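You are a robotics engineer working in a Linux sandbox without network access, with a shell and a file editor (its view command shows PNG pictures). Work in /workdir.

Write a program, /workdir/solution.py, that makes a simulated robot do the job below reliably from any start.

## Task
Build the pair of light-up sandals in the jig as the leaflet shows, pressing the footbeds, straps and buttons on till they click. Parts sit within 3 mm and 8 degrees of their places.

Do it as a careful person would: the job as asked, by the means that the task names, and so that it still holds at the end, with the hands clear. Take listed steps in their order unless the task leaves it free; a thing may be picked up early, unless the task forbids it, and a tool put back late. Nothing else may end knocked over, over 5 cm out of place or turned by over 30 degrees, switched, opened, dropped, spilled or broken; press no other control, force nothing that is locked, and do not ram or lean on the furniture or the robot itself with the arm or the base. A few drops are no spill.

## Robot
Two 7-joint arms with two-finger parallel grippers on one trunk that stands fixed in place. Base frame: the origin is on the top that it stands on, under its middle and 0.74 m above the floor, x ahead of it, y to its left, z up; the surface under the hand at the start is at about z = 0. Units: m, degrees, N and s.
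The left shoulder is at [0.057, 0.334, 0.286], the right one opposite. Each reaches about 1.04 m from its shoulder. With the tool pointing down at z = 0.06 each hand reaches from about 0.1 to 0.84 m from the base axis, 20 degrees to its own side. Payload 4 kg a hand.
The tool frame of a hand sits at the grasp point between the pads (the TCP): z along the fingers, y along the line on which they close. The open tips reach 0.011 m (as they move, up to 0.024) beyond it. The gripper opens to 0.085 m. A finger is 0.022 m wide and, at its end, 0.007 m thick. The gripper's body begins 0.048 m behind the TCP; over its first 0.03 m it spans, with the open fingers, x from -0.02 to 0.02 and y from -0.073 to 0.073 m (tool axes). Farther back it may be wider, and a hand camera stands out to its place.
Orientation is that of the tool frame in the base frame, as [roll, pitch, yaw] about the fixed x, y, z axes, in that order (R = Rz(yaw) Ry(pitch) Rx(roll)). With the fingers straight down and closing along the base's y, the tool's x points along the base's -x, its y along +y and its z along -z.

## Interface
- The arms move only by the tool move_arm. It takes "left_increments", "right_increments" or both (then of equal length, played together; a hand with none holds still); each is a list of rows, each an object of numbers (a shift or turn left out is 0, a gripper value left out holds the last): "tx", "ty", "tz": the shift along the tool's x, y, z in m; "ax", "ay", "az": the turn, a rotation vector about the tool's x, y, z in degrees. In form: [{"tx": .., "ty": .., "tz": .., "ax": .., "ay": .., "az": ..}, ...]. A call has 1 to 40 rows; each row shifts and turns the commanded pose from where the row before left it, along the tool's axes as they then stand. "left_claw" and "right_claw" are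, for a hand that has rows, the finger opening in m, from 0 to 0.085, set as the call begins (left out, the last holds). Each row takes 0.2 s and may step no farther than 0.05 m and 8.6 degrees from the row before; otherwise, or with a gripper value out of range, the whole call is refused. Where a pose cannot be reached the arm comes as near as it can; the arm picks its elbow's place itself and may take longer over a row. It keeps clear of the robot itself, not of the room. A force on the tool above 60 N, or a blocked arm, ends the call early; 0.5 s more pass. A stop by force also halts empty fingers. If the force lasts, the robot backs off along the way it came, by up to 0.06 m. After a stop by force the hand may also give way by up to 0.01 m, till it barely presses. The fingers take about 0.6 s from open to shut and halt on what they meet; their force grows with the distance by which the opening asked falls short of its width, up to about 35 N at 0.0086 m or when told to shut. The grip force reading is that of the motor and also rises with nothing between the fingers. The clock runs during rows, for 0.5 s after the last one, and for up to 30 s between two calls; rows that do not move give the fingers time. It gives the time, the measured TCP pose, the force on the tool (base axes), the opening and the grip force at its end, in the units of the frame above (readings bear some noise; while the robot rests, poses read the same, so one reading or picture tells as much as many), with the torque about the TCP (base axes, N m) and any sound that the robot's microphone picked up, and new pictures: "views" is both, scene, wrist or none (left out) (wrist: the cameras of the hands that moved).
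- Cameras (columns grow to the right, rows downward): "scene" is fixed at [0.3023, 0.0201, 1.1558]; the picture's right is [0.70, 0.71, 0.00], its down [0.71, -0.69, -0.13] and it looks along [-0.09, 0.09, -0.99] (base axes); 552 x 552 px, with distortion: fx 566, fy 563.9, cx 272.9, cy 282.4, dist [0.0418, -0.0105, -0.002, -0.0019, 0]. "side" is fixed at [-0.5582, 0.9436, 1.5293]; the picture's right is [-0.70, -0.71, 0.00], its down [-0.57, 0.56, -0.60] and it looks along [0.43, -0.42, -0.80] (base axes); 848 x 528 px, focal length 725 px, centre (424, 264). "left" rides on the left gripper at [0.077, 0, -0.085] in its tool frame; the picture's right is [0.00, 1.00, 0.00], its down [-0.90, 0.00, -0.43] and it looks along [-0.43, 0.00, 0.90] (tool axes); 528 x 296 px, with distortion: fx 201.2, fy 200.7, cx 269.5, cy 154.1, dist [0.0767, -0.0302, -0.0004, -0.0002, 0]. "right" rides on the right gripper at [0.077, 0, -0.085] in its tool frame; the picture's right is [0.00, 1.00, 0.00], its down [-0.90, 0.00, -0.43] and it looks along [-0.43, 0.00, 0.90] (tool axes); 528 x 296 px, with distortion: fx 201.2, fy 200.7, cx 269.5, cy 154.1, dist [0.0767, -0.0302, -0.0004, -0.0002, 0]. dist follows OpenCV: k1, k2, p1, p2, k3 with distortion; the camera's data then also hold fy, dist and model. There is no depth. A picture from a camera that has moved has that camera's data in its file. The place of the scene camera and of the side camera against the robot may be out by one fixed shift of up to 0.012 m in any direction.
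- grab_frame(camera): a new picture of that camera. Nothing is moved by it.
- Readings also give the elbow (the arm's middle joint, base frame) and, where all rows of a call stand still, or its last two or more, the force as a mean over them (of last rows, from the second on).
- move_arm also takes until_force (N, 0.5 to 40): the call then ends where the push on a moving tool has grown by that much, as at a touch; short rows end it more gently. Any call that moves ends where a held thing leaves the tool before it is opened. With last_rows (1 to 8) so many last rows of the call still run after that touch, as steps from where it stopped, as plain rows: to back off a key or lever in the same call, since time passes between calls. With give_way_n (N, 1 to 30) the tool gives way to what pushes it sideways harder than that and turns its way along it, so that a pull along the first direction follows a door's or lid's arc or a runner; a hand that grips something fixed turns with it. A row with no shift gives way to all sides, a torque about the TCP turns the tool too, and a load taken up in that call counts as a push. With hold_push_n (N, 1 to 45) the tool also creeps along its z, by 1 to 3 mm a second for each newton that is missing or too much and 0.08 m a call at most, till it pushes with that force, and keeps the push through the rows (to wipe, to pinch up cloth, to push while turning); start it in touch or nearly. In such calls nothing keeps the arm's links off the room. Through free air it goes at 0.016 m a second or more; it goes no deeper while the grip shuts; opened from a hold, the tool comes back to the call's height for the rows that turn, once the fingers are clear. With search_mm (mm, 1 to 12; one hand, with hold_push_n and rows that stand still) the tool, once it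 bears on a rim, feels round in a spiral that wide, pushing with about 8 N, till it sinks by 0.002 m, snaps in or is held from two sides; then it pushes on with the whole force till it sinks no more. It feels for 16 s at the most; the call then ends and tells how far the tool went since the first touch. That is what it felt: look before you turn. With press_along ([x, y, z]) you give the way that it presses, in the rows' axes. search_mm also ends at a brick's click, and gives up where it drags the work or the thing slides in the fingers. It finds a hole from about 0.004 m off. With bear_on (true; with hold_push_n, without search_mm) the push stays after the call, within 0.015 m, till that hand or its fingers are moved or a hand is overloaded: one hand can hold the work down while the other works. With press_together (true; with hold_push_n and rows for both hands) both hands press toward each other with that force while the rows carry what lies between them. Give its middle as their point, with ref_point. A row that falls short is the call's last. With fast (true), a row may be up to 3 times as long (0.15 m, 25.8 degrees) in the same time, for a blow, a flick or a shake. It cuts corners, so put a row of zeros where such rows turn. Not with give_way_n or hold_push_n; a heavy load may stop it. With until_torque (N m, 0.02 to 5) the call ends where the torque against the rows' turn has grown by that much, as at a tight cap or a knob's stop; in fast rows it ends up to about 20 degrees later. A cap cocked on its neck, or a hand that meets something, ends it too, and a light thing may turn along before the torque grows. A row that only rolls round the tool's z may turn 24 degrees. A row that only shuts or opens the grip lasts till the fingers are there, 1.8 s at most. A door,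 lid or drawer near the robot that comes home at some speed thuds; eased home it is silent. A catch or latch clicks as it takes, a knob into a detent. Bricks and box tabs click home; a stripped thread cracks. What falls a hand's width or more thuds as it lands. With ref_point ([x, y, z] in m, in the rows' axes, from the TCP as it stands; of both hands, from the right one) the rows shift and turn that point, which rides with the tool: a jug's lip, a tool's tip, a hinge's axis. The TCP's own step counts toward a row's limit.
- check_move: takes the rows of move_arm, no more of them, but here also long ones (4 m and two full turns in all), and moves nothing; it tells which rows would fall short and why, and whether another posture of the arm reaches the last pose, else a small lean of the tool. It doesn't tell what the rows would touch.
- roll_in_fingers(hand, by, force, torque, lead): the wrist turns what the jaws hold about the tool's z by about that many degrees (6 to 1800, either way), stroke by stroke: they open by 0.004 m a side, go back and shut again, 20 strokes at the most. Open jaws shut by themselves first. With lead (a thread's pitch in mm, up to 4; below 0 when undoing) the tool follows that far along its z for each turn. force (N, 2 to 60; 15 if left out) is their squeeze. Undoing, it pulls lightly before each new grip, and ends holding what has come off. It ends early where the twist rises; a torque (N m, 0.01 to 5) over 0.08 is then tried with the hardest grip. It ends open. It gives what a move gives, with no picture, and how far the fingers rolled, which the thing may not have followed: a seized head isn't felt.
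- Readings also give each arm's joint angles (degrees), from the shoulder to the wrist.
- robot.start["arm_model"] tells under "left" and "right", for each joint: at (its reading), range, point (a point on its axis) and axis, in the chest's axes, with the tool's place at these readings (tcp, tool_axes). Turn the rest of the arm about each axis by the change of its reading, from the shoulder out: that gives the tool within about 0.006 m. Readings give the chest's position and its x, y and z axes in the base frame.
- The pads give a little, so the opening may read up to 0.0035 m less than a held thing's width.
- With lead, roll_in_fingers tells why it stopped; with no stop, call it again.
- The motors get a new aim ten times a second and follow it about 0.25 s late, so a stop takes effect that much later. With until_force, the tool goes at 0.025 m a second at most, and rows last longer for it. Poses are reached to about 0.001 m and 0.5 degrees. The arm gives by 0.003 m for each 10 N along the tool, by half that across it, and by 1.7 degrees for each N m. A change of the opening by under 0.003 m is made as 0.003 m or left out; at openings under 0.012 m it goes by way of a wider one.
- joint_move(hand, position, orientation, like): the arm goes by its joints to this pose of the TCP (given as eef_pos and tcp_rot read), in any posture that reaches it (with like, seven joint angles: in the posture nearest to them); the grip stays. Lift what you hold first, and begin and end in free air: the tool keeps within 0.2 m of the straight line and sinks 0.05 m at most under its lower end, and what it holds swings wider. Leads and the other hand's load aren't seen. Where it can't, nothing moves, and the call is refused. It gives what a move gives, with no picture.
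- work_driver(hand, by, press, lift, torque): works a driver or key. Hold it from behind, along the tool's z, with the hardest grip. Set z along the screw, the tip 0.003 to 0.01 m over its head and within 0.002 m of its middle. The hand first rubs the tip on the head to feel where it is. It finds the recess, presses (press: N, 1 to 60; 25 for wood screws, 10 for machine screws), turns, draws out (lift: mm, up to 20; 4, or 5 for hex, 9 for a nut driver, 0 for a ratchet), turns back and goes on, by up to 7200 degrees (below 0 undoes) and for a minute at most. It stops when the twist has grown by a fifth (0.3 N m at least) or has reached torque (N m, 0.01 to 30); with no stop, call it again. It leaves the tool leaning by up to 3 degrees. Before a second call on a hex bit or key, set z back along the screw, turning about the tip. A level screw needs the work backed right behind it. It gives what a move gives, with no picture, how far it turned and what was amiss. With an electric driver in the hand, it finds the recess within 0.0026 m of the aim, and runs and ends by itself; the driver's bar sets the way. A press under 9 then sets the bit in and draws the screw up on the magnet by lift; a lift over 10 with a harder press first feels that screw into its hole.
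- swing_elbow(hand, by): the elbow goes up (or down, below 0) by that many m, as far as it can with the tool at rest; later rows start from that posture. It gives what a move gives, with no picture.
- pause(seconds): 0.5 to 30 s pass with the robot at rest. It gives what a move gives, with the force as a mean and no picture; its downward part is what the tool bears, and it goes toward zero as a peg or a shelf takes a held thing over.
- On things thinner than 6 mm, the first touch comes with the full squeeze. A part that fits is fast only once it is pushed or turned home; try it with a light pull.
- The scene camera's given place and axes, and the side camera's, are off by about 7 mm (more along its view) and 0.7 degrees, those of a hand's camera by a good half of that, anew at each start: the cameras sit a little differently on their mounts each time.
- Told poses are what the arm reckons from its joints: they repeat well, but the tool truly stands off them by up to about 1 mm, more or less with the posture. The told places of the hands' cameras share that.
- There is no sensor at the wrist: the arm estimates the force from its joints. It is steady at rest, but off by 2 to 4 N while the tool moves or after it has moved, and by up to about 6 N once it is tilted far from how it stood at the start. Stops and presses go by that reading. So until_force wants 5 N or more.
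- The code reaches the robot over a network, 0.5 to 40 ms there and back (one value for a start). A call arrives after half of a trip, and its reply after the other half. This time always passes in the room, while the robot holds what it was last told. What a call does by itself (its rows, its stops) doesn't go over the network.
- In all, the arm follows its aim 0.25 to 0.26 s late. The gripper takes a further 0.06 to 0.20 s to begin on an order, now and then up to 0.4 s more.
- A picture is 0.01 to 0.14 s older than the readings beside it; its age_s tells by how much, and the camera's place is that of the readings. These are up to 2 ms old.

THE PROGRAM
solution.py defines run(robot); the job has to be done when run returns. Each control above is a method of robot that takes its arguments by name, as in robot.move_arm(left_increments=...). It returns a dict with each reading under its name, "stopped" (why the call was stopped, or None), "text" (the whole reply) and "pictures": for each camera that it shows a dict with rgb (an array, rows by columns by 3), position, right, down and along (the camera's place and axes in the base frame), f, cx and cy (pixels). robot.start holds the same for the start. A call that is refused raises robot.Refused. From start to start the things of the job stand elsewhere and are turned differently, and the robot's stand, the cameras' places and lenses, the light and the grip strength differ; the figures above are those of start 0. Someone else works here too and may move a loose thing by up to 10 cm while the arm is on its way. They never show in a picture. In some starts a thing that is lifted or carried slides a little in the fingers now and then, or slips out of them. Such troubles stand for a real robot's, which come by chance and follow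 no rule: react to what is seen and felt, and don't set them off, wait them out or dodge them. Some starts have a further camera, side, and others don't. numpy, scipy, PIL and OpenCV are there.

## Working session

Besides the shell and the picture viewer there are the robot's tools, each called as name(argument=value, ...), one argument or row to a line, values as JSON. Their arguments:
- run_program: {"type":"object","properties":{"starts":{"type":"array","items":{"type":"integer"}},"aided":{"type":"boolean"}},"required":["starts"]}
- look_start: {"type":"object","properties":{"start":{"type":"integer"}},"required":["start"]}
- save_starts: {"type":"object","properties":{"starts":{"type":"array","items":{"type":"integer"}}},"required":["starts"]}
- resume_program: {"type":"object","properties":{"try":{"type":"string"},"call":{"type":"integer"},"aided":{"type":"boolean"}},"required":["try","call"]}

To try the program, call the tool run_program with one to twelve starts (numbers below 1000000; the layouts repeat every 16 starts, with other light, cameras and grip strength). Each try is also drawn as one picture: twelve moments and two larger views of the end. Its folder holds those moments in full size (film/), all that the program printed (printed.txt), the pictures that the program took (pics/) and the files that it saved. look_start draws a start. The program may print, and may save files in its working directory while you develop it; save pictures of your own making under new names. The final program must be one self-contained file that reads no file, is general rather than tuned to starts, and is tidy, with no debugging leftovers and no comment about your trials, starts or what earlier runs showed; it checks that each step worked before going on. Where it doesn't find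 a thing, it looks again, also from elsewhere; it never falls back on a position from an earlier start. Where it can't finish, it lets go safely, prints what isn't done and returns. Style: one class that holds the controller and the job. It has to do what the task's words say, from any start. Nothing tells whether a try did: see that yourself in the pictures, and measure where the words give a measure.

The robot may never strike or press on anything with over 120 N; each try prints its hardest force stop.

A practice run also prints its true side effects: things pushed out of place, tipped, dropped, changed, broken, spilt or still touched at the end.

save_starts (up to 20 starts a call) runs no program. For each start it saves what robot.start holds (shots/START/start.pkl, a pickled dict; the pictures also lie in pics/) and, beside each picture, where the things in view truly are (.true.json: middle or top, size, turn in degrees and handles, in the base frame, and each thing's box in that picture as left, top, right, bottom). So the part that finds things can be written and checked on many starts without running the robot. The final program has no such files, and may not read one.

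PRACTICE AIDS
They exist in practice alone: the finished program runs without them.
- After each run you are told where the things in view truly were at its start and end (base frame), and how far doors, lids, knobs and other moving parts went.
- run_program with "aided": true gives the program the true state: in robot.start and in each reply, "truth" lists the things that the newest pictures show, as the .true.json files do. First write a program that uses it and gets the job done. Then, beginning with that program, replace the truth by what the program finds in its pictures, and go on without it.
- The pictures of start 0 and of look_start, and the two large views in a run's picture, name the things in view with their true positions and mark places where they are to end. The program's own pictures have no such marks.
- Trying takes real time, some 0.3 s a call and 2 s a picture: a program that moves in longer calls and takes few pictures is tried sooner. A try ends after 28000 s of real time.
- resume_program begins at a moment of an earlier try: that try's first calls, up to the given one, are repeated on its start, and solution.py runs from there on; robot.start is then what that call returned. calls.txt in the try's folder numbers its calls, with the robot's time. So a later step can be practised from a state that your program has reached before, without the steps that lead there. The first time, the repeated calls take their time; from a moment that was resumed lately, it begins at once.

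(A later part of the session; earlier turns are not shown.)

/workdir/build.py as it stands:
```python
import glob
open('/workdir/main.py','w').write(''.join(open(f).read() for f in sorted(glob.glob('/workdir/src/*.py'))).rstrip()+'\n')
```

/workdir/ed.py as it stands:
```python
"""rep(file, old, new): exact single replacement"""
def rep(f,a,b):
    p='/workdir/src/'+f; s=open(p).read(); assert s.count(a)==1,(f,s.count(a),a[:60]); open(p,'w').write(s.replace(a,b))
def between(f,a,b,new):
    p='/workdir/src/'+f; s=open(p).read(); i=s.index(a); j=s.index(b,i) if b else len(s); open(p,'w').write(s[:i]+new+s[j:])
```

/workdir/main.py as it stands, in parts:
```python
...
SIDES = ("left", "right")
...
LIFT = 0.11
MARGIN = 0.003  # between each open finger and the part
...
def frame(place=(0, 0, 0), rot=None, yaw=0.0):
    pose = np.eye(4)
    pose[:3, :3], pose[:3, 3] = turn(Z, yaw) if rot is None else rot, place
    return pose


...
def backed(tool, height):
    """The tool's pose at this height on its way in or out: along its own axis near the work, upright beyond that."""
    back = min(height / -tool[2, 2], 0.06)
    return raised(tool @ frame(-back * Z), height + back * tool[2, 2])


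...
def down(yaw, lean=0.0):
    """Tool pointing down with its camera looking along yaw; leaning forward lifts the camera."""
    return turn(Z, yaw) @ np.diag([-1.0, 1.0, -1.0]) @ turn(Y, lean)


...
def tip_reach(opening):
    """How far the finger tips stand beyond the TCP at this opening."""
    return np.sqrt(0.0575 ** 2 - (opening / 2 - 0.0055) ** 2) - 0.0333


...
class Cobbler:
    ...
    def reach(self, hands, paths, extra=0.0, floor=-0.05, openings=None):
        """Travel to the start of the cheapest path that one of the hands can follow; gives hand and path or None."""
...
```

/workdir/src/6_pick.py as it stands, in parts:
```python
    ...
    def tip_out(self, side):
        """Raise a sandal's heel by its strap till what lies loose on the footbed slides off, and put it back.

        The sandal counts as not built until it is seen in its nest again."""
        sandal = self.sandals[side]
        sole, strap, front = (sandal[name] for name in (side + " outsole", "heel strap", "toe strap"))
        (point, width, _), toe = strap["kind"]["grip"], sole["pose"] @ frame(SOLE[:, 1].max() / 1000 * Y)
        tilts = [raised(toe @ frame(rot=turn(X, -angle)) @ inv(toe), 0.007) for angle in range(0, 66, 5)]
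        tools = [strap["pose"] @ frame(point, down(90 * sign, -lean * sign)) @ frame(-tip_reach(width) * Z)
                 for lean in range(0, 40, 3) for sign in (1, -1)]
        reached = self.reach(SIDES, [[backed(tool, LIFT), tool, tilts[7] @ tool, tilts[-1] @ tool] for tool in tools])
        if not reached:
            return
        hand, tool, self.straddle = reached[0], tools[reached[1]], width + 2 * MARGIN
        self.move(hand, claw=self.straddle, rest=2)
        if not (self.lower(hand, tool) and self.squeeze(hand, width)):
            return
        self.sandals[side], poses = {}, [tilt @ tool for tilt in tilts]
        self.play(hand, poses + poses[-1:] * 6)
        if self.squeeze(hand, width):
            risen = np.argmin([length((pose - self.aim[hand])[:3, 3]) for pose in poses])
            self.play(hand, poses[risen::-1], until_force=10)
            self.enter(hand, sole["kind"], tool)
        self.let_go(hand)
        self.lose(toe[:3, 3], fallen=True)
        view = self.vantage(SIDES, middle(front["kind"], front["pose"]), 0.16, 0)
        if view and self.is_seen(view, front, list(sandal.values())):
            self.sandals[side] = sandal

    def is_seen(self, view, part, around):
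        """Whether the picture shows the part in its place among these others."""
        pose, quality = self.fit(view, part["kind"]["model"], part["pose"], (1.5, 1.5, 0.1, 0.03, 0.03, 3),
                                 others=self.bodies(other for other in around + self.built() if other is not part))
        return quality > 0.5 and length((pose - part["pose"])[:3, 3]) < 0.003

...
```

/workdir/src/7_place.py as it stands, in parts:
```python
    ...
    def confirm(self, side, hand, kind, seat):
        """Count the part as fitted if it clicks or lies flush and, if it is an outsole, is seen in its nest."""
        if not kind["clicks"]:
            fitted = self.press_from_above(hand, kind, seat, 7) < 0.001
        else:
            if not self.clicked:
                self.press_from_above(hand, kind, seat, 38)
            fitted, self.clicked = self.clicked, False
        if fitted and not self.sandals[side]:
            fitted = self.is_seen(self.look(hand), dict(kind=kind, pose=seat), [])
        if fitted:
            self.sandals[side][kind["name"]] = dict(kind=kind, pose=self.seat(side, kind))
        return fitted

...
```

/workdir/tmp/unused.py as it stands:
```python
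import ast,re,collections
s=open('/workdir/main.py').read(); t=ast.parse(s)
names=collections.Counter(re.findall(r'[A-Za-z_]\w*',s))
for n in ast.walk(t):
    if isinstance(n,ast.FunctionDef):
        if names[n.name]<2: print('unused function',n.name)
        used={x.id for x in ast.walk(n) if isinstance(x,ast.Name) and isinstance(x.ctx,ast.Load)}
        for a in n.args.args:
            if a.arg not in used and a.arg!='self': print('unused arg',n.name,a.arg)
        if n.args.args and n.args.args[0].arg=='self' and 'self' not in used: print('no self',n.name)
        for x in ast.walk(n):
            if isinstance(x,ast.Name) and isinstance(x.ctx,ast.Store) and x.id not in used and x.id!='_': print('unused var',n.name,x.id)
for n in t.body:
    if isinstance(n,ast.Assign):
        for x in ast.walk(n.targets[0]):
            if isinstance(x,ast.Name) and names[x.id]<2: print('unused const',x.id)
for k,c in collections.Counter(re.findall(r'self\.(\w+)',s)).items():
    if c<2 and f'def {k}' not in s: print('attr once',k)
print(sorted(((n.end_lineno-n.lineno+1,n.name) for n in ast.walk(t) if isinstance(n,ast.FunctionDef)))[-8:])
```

```bash
cd /workdir && cat > tmp/e.py <<'EOF'
from ed import *
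rep('6_pick.py','''        tools = [strap["pose"] @ frame(point, down(90 * sign, -lean * sign)) @ frame(-tip_reach(width) * Z)
                 for lean in range(0, 40, 3) for sign in (1, -1)]
        reached = self.reach(SIDES, [[backed(tool, LIFT), tool, tilts[7] @ tool, tilts[-1] @ tool] for tool in tools])
        if not reached:
            return
        hand, tool, self.straddle = reached[0], tools[reached[1]], width + 2 * MARGIN
''','''        tools = [strap["pose"] @ frame(point, down(90 * sign, -lean * sign)) @ frame(-tip_reach(width) * Z)
                 for lean in range(0, 40, 3) for sign in (1, -1)]
        while not (reached := self.reach(SIDES, [[backed(tool, LIFT), tool, tilts[6] @ tool, tilts[-1] @ tool]
                                                 for tool in tools])):
            tilts.pop()
            if len(tilts) < 11:
                return
        hand, tool, self.straddle = reached[0], tools[reached[1]], width + 2 * MARGIN
''')
rep('6_pick.py','self.is_seen(view, front, list(sandal.values())):','self.is_seen(view, front, list(sandal.values()), 0.33):')
rep('6_pick.py','def is_seen(self, view, part, around):\n        """Whether the picture shows the part in its place among these others."""','def is_seen(self, view, part, around, least):\n        """Whether the picture shows the part in its place among these others, with at least this share of its edges."""')
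rep('6_pick.py','return quality > 0.5 and length','return quality > least and length')
rep('7_place.py','dict(kind=kind, pose=seat), [])','dict(kind=kind, pose=seat), [], 0.5)')
EOF
./py tmp/e.py && python3 build.py; awk 'length>120' src/*.py; python3 tmp/unused.py; cat src/4_vision.py; for s in 201 164 198 165 202; do echo "== $s"; grep -E "NOTE|STUDY|TIP|DROP|DRAG|====.*button" runs/039_start$s/out.txt | cut -c1-170; done
```

```text
unused function run
unused function __init__
[(30, 'approach'), (30, 'install'), (30, 'tip_out'), (35, 'fetching_holds'), (35, 'match'), (36, 'outline'), (40, 'route'), (54, 'part_kinds')]
    # ------------------------------------------------------------ pictures

    @staticmethod
    def told_camera(picture):
        axes = np.array([picture[key] for key in ("right", "down", "along")], float).T
        return frame(picture["position"], Rotation.from_matrix(axes).as_matrix())

    def as_view(self, name, picture):
        rgb = picture["rgb"].astype(np.float32)
        flat = rgb[:int(len(rgb) * 0.6):3, ::3].reshape(-1, 3)
        grey = flat[(np.ptp(flat, axis=1) < 0.25 * flat.max(1)) & (flat.min(1) > 50) & (flat.max(1) < 235)]
        cast = np.median(grey / grey.mean(1, keepdims=True), axis=0) if len(grey) > 500 else np.ones(3)
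        view = dict(name=name, rgb=(rgb / cast).astype(np.float32), hiders=[], camera=self.told_camera(picture),
                    focal=np.array([picture["f"], picture.get("fy", picture["f"])]),
                    centre=np.array([picture["cx"], picture["cy"]]), dist=np.array(picture.get("dist", [0.0] * 5)))
        if name in SIDES:
            tool = self.tool(name)
            view.update(tool=tool, camera=tool @ self.mount[name], hiders=[(finger_shape(self.opening(name)), tool)])
            if self.held and self.held["hand"] == name:
                view["hiders"].append((self.held["model"], tool @ self.held["grip"]))
        return view

    def look(self, camera):
        return self.as_view(camera, self.robot.grab_frame(camera=camera)["pictures"][camera])

    @staticmethod
    def pixels(view, points):
        """Picture coordinates of points given in the camera's frame."""
        x, y = np.moveaxis(points[..., :2] / np.maximum(points[..., 2:], 1e-3), -1, 0)
        k1, k2, p1, p2, _ = view["dist"]
        r2 = np.minimum(x * x + y * y, 2.5)
        gain = 1 + k1 * r2 + k2 * r2 ** 2
        u = x * gain + 2 * p1 * x * y + p2 * (r2 + 2 * x * x)
        v = y * gain + p1 * (r2 + 2 * y * y) + 2 * p2 * x * y
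        return np.stack([u, v], -1) * view["focal"] + view["centre"]

    def project(self, view, points):
        return self.pixels(view, carry(inv(view["camera"]), points))

    def on_level(self, view, spots, z):
        """The points at height z that these spots of the picture show."""
        rays = np.zeros((*spots.shape[:-1], 3)) + Z
        for _ in range(8):
            rays[..., :2] += (spots - self.pixels(view, rays)) / view["focal"]
        rays, eye = rays @ view["camera"][:3, :3].T, view["camera"][:3, 3]
        return eye + rays * (z - eye[2]) / np.minimum(rays[..., 2:], -0.05)

    def sample(self, view, image, points):
        """What the image, which goes with this view, has at these points of the room."""
        return cv2.remap(np.float32(image), np.float32(self.project(view, points))[None], None, cv2.INTER_NEAREST)[0]

    @staticmethod
    def likeness(rgb, paint):
        """From 0 to 1: how well each colour fits the paint."""
        hue, span, least = PAINTS[paint]
        hsv = cv2.cvtColor(rgb.reshape(-1, 1, 3), cv2.COLOR_RGB2HSV).reshape(rgb.shape)
        saturation = hsv[..., 1] * hsv[..., 2] / (hsv[..., 2] + 15)
        return (np.clip(0.5 + (span - abs(wrap(hsv[..., 0] - hue))) / 6, 0, 1)
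                * np.clip(0.5 + (saturation - least) / 0.25, 0, 1))

    @staticmethod
    def facing(quads):
        normal = np.cross(quads[:, 2] - quads[:, 0], quads[:, 3] - quads[:, 1])
        return (normal * quads.mean(1)).sum(1) < -1e-14

    def draw(self, view, things, window=None, zoom=1):
        """Label picture of (model, pose) pairs; window is (left, top, width, height)."""
        left, top, width, height = window or (0, 0, *view["rgb"].shape[1::-1])
        canvas = np.zeros((height * zoom, width * zoom), np.uint8)
        quads = np.concatenate([carry(inv(view["camera"]) @ pose, model["quads"]) for model, pose in things])
        labels = np.concatenate([model["labels"] for model, _ in things])
        shown = np.flatnonzero(self.facing(quads) & (quads[..., 2].min(1) > 0.005))
        corners = (self.pixels(view, quads).clip(-3000, 3000) - [left - 0.5, top - 0.5]) * zoom - 0.5
        corners = np.round(corners * 16).astype(np.int32)
        for i in shown[np.argsort(-length(quads[shown].mean(1)))]:
            cv2.fillConvexPoly(canvas, corners[i], int(labels[i]), shift=4)
        return canvas

    # ------------------------------------------------------------ fitting models to edges

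    @staticmethod
    def first_hit(quads, labels, rays):
        """Label and depth of the nearest face along each ray; all in the camera's frame, rays at unit depth."""
        corners = np.concatenate([quads[:, [0, 1, 2]], quads[:, [0, 2, 3]]])
        solid = abs(np.linalg.det(corners)) > 1e-13
        if not solid.any():
            return np.zeros(len(rays), int), np.full(len(rays), np.inf)
        inverse = inv(corners[solid]).astype(np.float32)
        a, b, c = (rays.astype(np.float32) @ inverse[:, :, k].T for k in range(3))
        nearness = (a + b + c) * ((a >= 0) & (b >= 0) & (c >= 0))
        nearest, most = nearness.argmax(1), nearness.max(1)
        return np.where(most > 0, np.tile(labels, 2)[solid][nearest], 0), 1 / np.maximum(most, 1e-6)

    def outline(self, view, model, pose, others):
        """Points on the edges that the model shows, their directions, and the labels on their two sides.

        The poses of the model and of the others, which may hide it, are in the camera's frame."""
        quads, labels = carry(pose, model["quads"]), model["labels"]
        front = self.facing(quads)
        beside = model["adjoining"]
        drawn = (front & (labels != HIDDEN))[:, None] & (~front[beside] | (labels[beside] < labels[:, None]))
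        lines = np.stack([model["quads"], np.roll(model["quads"], -1, 1)], 2)[drawn]
        lines, solid_count = np.concatenate([lines, model["rims"]]), len(lines)
        ends = carry(pose, lines)
        spans = length(np.diff(self.pixels(view, ends), axis=1)[:, 0]) * (ends[..., 2].min(1) > 0.02)
        marks = np.r_[0, np.cumsum(np.minimum(spans, 400))]
        stations = np.arange(0.7, marks[-1], max(1.5, marks[-1] / 450))
        which = np.searchsorted(marks, stations) - 1
        share = ((stations - marks[which]) / np.diff(marks)[which])[:, None]
        points = lines[which, 0] * (1 - share) + lines[which, 1] * share
        along = unit(lines[which, 1] - lines[which, 0])
        seen, ahead = carry(pose, points), carry(pose, points + 1e-4 * along)
        rays = seen / seen[:, 2:]
        across = np.cross(unit(ahead / ahead[:, 2:] - rays), Z) / view["focal"][0]
        quads, labels = [quads[front]], [labels[front]]
        for other, other_pose in others:
            faces = carry(other_pose, other["quads"])
            quads.append(faces[self.facing(faces)])
            labels.append(np.full(len(quads[-1]), HIDDEN))
        probes = np.concatenate([rays + k * across for k in (0.03, -0.03, 1.6, -1.6)])
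        hit, depth = (v.reshape(4, -1) for v in self.first_hit(np.concatenate(quads), np.concatenate(labels), probes))
        is_rim, covered = which >= solid_count, depth < seen[:, 2] - 0.0007
        keep = ~covered[:2].any(0) & ~(covered & (hit == HIDDEN)).any(0)
        hit[hit == HIDDEN] = 0
        keep &= np.where(is_rim, ~covered.any(0), (hit[0] != hit[1]) & (hit[0] == hit[2]) & (hit[1] == hit[3]))
        at = self.pixels(view, seen)
        keep &= ((at > 3) & (at < np.array(view["rgb"].shape[1::-1]) - 4)).all(1)
        sides = np.where(is_rim, [[LABELS.index("dark")], [0]], hit[:2]).T
        return points[keep], along[keep], sides[keep]

    def match(self, view, model, pose, others, radius):
        """Find the model's edges in the picture, at most radius pixels from where this pose puts them."""
        points, along, sides = self.outline(view, model, pose, others)
        at = self.pixels(view, carry(pose, points))
        tangent = unit(self.pixels(view, carry(pose, points + 1e-4 * along)) - at)
        normal = np.c_[-tangent[:, 1], tangent[:, 0]]
        if not len(points):
            return points, at, normal, 0
        steps = np.arange(-radius - 2, radius + 2.1, 0.5)
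        spots = (at[:, None] + steps[:, None] * normal[:, None]).astype(np.float32)
        profile = sum(cv2.remap(view["rgb"], spots + np.float32(k * tangent[:, None]), None, cv2.INTER_CUBIC,
                                borderMode=cv2.BORDER_REPLICATE) for k in (-0.7, 0, 0.7)).clip(0) / 3
        grey = profile.mean(2)
        shade, tint = np.log(grey + 12), profile - grey[..., None]
        sharpness, chroma = abs(grey[:, 2:] - grey[:, :-2]), length(tint[:, 2:] - tint[:, :-2])
        strength = np.zeros_like(grey[:, 4:-4])
        for code in set(sides.ravel()) - {0}:
            for side, sign in ((0, 1), (1, -1)):
                rows = sides[:, side] == code
                if LABELS[code] not in PAINTS:
                    rows &= sides.max(1) < HIDDEN
                    rise = shade[rows, 5:-3] - shade[rows, 3:-5]
                    strength[rows] = rise * sign * (5 if LABELS[code] == "dark" else -5)
                elif rows.any():
                    fit = self.likeness(profile[rows], LABELS[code])
                    step = np.clip(sign * (fit[:, 1:-7] - fit[:, 7:-1]), 0, 1)
                    strength[rows] = np.maximum(strength[rows], step * chroma[rows, 3:-3] / 25)
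                    sharpness[rows] = chroma[rows]
        peaks = np.where(sharpness[:, 3:-3] >= np.maximum(sharpness[:, 2:-4], sharpness[:, 4:-2]), strength, 0)
        best = (np.sqrt(peaks.clip(0)) * np.exp(-0.5 * (steps[4:-4] / radius) ** 2)).argmax(1)
        rows = np.arange(len(best))
        before, peak, after = (sharpness[rows, best + k] for k in (2, 3, 4))
        offset = steps[best + 4] + 0.25 * (after - before) / np.maximum(2 * peak - before - after, 1e-6)
        found = peaks[rows, best] > 0.25
        return points[found], (at + offset[:, None] * normal)[found], normal[found], len(points)

    def adjust(self, scene, sigma, radii):
        """Parameters at which the scene's edges meet those in the pictures, and the share of its edges that do.

        scene(parameters) lists (view, camera, model, pose, others); sigma is how far each parameter may stray."""
        delta = np.zeros(len(sigma))
        for radius in radii:
            matches = [self.match(view, model, inv(camera) @ pose, [(m, inv(camera) @ p) for m, p in others], radius)
                       for view, camera, model, pose, others in scene(delta)]
            count = sum(len(points) for points, *_ in matches)
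            if count < 6:
                return delta, 0.0

            def misses(d):
                return np.concatenate([
                    ((self.pixels(view, carry(inv(camera) @ pose, points)) - at) * normal).sum(1)
                    for (view, camera, _, pose, _), (points, at, normal, _) in zip(scene(d), matches)])

            now, change = misses(delta), np.zeros(len(sigma))
            slopes = np.stack([(misses(delta + 1e-5 * axis) - now) / 1e-5 for axis in np.eye(len(sigma))], 1)
            for scale in (0.6, 0.4, 0.25, 0.18, 0.18, 0.18):
                weight = 500 * len(matches) / max(count, 40) / (1 + ((now + slopes @ change) / (scale * radius)) ** 2)
                change = -np.linalg.solve((slopes.T * weight) @ slopes + np.diag(sigma ** -2),
                                          (slopes.T * weight) @ now + delta / sigma ** 2)
            delta = delta + change
        return delta, (abs(misses(delta)) < 0.7).sum() / sum(expected for *_, expected in matches)

    def fit(self, view, model, pose, spread, radii=(5, 3, 2), pivot=None, others=()):
        """Pose at which the model meets the picture, and how well it does.

        spread is how far it may shift (mm) and turn (degrees), along and about the axes of the pivot."""
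        pivot = frame(pose[:3, 3]) if pivot is None else pivot
        rest, others = inv(pivot) @ pose, [*others, *(hider for hider in view["hiders"] if hider[0] is not model)]
        sigma = np.r_[np.array(spread[:3]) / 1000, np.radians(spread[3:])] + 1e-7
        delta, quality = self.adjust(lambda d: [(view, view["camera"], model, pivot @ nudge(d) @ rest, others)],
                                     sigma, radii)
        return pivot @ nudge(delta) @ rest, quality

== 201
 534  906.5 r1107  > install ==== left round button
 549  928.7 r1130      DROP button
 552  933.2 r1133    NOTE round button for the left sandal: it slipped out of the fingers
 570  981.4 r1180    STUDY [561, 564, 567, 570] [ 229. -127.   12.] 0.71 [ 244. -125.   44.] up [0.99 0.13 0.  ] yaw -61
 570  981.4 r1185    NOTE round button for the left sandal: no hand can get at it
 588 1027.9 r1225    STUDY [579, 582, 585, 588] [ 250. -134.   12.] 0.86 [ 245. -125.   39.] up [-0.  0. -1.] yaw 81
 588 1027.9 r1225      TIP left
 606 1072.8 r1279      TIPPED 5
 606 1072.8 r1279    NOTE round button for the left sandal: no hand can get at it
 627 1121.2 r1326    STUDY [618, 621, 624, 627] [ 462. -156.   12.] 0.77 [ 464. -156.    8.] up [-0.52 -0.21 -0.83] yaw -169
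 658 1205.0 r1397    STUDY [650, 653, 655, 658] [445. 152.  12.] 0.83 [445. 151.   6.] up [ 0. -0. -1.] yaw -179
 689 1286.3 r1490    STUDY [680, 683, 686, 689] [231.  58.  12.] 0.80 [231.  59.   8.] up [-0.97 -0.16  0.19] yaw 146
 721 1370.3 r1570    STUDY [712, 715, 718, 721] [261.  85.  12.] 0.82 [260.  87.   4.] up [-0. -0.  1.] yaw 8
 748 1412.2 r1604  > install ==== right round button
 782 1485.2 r1671      DROP button
 785 1490.5 r1678    NOTE round button for the right sandal: it slipped out of the fingers
== 164
 108  234.5 r 259    NOTE left footbed for the left sandal: it isn't where it was
 399  626.1 r 818  > install ==== left round button
 414  653.2 r 848      DROP button
 417  658.1 r 852    NOTE round button for the left sandal: it slipped out of the fingers
 435  692.5 r 886    STUDY [426, 429, 432, 435] [292.  20.  12.] 0.67 [292.  31.  38.] up [-0.86 -0.06  0.5 ] yaw 74
 435  692.5 r 886    NOTE round button for the left sandal: no hand can get at it
 453  738.0 r 927    STUDY [444, 447, 450, 453] [290.  37.  12.] 0.65 [292.  31.  40.] up [-0.38  0.74  0.55] yaw -160
 453  738.0 r 927      TIP left
 472  791.7 r1000      TIPPED 5
 472  791.7 r1000    NOTE round button for the left sandal: no hand can get at it
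 486  826.2 r1038    STUDY [477, 480, 483, 486] [395.  29.  12.] 0.86 [396.  30.   8.] up [ 0.99  0.13 -0.  ] yaw 92
 516  901.4 r1122    STUDY [507, 510, 513, 516] [361. 177.  12.] 0.91 [361. 180.   4.] up [0. 0. 1.] yaw 50
 542  939.5 r1164  > install ==== right round button
 559  971.2 r1195      DROP button
 562  975.8 r1198    NOTE round button for the right sandal: it slipped out of the fingers
 582 1011.6 r1234    STUDY [573, 576, 579, 582] [ 306. -103.   12.] 0.64 [292. -92.  40.] up [-0.82  0.03  0.57] yaw -173
 582 1011.6 r1234    NOTE round button for the right sandal: no hand can get at it
 600 1069.2 r1288    STUDY [591, 594, 597, 600] [285. -94.  12.] 0.88 [294. -92.  39.] up [-0.  0.  1.] yaw 72
 600 1069.2 r1288      TIP right
 618 1114.5 r1338      TIPPED 5
 618 1114.5 r1338    NOTE round button for the right sandal: no hand can get at it
 631 1144.6 r1373    STUDY [624, 627, 629, 631] [466. -86.  12.] 0.91 [467. -88.   6.] up [ 0.  0. -1.] yaw -58
 661 1247.8 r1474    STUDY [652, 655, 658, 661] [380. 178.  12.] 0.86 [380. 181.   6.] up [-0. -0. -1.] yaw 78
 692 1347.3 r1562    STUDY [683, 686, 689, 692] [331. 179.  12.] 0.88 [331. 181.   8.] up [ 0.99 -0.13  0.  ] yaw -91
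 724 1446.2 r1659    STUDY [715, 718, 721, 724] [393. 181.  12.] 0.86 [394. 182.   5.] up [-0.  0.  1.] yaw 2
 751 1488.6 r1694  > install ==== left flower button
== 198
 158  308.3 r 339    NOTE right footbed for the right sandal: it isn't where it was
 400  653.5 r 823    NOTE heel strap for the right sandal: it has slid in the fingers
 421  701.3 r 885    STUDY [412, 415, 418, 421] [335.  99.  12.] 0.71 [366. 112.  24.] up [-0.  0.  1.] yaw -180
 456  763.0 r 958  > install ==== left round button
 474  796.6 r 991      DROP button
 477  801.1 r 994    NOTE round button for the left sandal: it slipped out of the fingers
 495  838.2 r1042    STUDY [486, 489, 492, 495] [307. -80.  12.] 0.87 [293. -79.  39.] up [0. 0. 1.] yaw 70
 495  838.2 r1042    NOTE round button for the left sandal: no hand can get at it
 513  884.8 r1086    STUDY [504, 507, 510, 513] [306. -85.  12.] 0.64 [292. -78.  41.] up [0.71 0.24 0.67] yaw -78
 513  884.8 r1086      TIP left
 531  928.3 r1153      TIPPED 5
 531  928.3 r1153    NOTE round button for the left sandal: no hand can get at it
 545  957.7 r1186    STUDY [536, 539, 542, 545] [483. -61.  12.] 0.83 [484. -62.   8.] up [ 0.99 -0.13  0.  ] yaw 77
 549  975.5 r1196    NOTE round button for the left sandal: the fingers didn't get hold of it
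 564 1009.2 r1237    STUDY [556, 559, 561, 564] [481. -63.  12.] 0.78 [484. -63.   8.] up [ 1.   -0.03  0.06] yaw 15
 595 1103.6 r1315    STUDY [586, 589, 592, 595] [304.  76.  12.] 0.90 [305.  79.   5.] up [0. 0. 1.] yaw 1
 621 1142.8 r1357  > install ==== right round button
 636 1175.5 r1379      DROP button
 639 1180.1 r1382    NOTE round button for the right sandal: it slipped out of the fingers
 657 1215.5 r1431    STUDY [648, 651, 654, 657] [ 316. -191.   12.] 0.77 [ 298. -190.   42.] up [ 0.99 -0.13  0.  ] yaw -79
 657 1215.5 r1431    NOTE round button for the right sandal: no hand can get at it
 675 1270.3 r1480    STUDY [666, 669, 672, 675] [ 307. -186.   12.] 0.77 [ 298. -190.   42.] up [ 0.79 -0.61  0.  ] yaw -77
 675 1270.3 r1480      TIP right
 695 1319.4 r1525      TIPPED 5
 695 1319.4 r1525    NOTE round button for the right sandal: no hand can get at it
 709 1346.0 r1574    STUDY [700, 703, 706, 709] [ 401. -190.   12.] 0.83 [ 403. -190.    6.] up [ 0.  0. -1.] yaw 179
 740 1432.3 r1665    STUDY [731, 734, 737, 740] [370. 108.  12.] 0.93 [373. 110.   6.] up [ 0.  0. -1.] yaw 179
== 165
  51  201.0 r 189    NOTE left outsole for the left sandal: it isn't where it was
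  99  264.7 r 259    NOTE right outsole for the right sandal: it slipped out of the fingers
 112  301.3 r 311    STUDY [105, 107, 110, 112] [ 266. -258.   12.] 0.84 [ 275. -257.    7.] up [-0. -0.  1.] yaw -86
 524  892.1 r1132  > install ==== left round button
 557  956.6 r1201      DROP button
 560  961.6 r1204    NOTE round button for the left sandal: it slipped out of the fingers
 616 1159.2 r1362    STUDY [607, 610, 613, 616] [323. -11.  12.] 0.81 [324. -25.  41.] up [-0.99 -0.13  0.  ] yaw -87
 616 1159.2 r1362    NOTE round button for the left sandal: no hand can get at it
 677 1384.8 r1545    STUDY [668, 671, 674, 677] [324. -15.  12.] 0.85 [324. -25.  40.] up [ 0. -0. -1.] yaw 62
 677 1384.8 r1545      TIP left
 696 1441.0 r1593      TIPPED 5
 696 1441.0 r1593    NOTE round button for the left sandal: no hand can get at it
 708 1472.8 r1645    STUDY [701, 704, 706, 708] [476. -10.  12.] 0.86 [476.  -9.   8.] up [-0.92  0.38 -0.  ] yaw -74
== 202
 444  661.3 r 842  > install ==== left round button
 459  683.4 r 863      DROP button
 462  688.5 r 867    NOTE round button for the left sandal: it slipped out of the fingers
 480  729.5 r 911    STUDY [471, 474, 477, 480] [233. -85.  12.] 0.85 [248. -89.  43.] up [-0.99 -0.13  0.  ] yaw 87
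 511  802.1 r 980    STUDY [502, 505, 508, 511] [369.  82.  12.] 0.87 [370.  84.   5.] up [0. 0. 1.] yaw -5
 539  845.3 r1029  > install ==== right round button
 554  875.9 r1055      DROP button
 557  880.6 r1058    NOTE round button for the right sandal: it slipped out of the fingers
 573  918.8 r1096    STUDY [565, 567, 570, 573] [ 289. -247.   12.] 0.80 [ 289. -247.    8.] up [-0.99  0.13  0.  ] yaw 164
 604  983.4 r1166    STUDY [595, 598, 601, 604] [399. 131.  12.] 0.90 [398. 131.   6.] up [ 0. -0. -1.] yaw 135
 635 1062.5 r1246    STUDY [626, 629, 632, 635] [370.  83.  12.] 0.87 [369.  83.   8.] up [ 0.92 -0.38  0.  ] yaw 130
 666 1136.4 r1311    STUDY [658, 661, 664, 666] [371. 112.  12.] 0.85 [369. 114.   5.] up [-0. -0.  1.] yaw -91
 693 1176.3 r1347  > install ==== left flower button
 708 1202.2 r1367      DROP button
 711 1207.0 r1370    NOTE flower button for the left sandal: it slipped out of the fingers
 729 1260.3 r1442    STUDY [720, 723, 726, 729] [278. -84.  12.] 0.44 [281. -81.  40.] up [-0.  0. -1.] yaw 82
 729 1260.3 r1442    NOTE flower button for the left sandal: no hand can get at it
 747 1315.5 r1502    STUDY [738, 741, 744, 747] [284. -70.  12.] 0.56 [282. -81.  40.] up [ 0. -0. -1.] yaw 82
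 747 1315.5 r1502      TIP left
 765 1362.3 r1546      TIPPED 6
 765 1362.3 r1546    NOTE flower button for the left sandal: no hand can get at it
 782 1402.6 r1619    STUDY [773, 776, 779, 782] [462. -73.  12.] 0.92 [461. -73.  10.] up [ 0.8  -0.33  0.5 ] yaw 151
 816 1482.0 r1719    STUDY [807, 810, 813, 816] [341. 107.  12.] 0.91 [338. 109.   6.] up [-0.  0.  1.] yaw 45
```

```bash
cd /workdir && awk 'length>120' main.py; cp main.py solution.py && cp main.py main_040.py && python3 -c "import ast;ast.parse(open('solution.py').read())"
```

```text
(no output)
```

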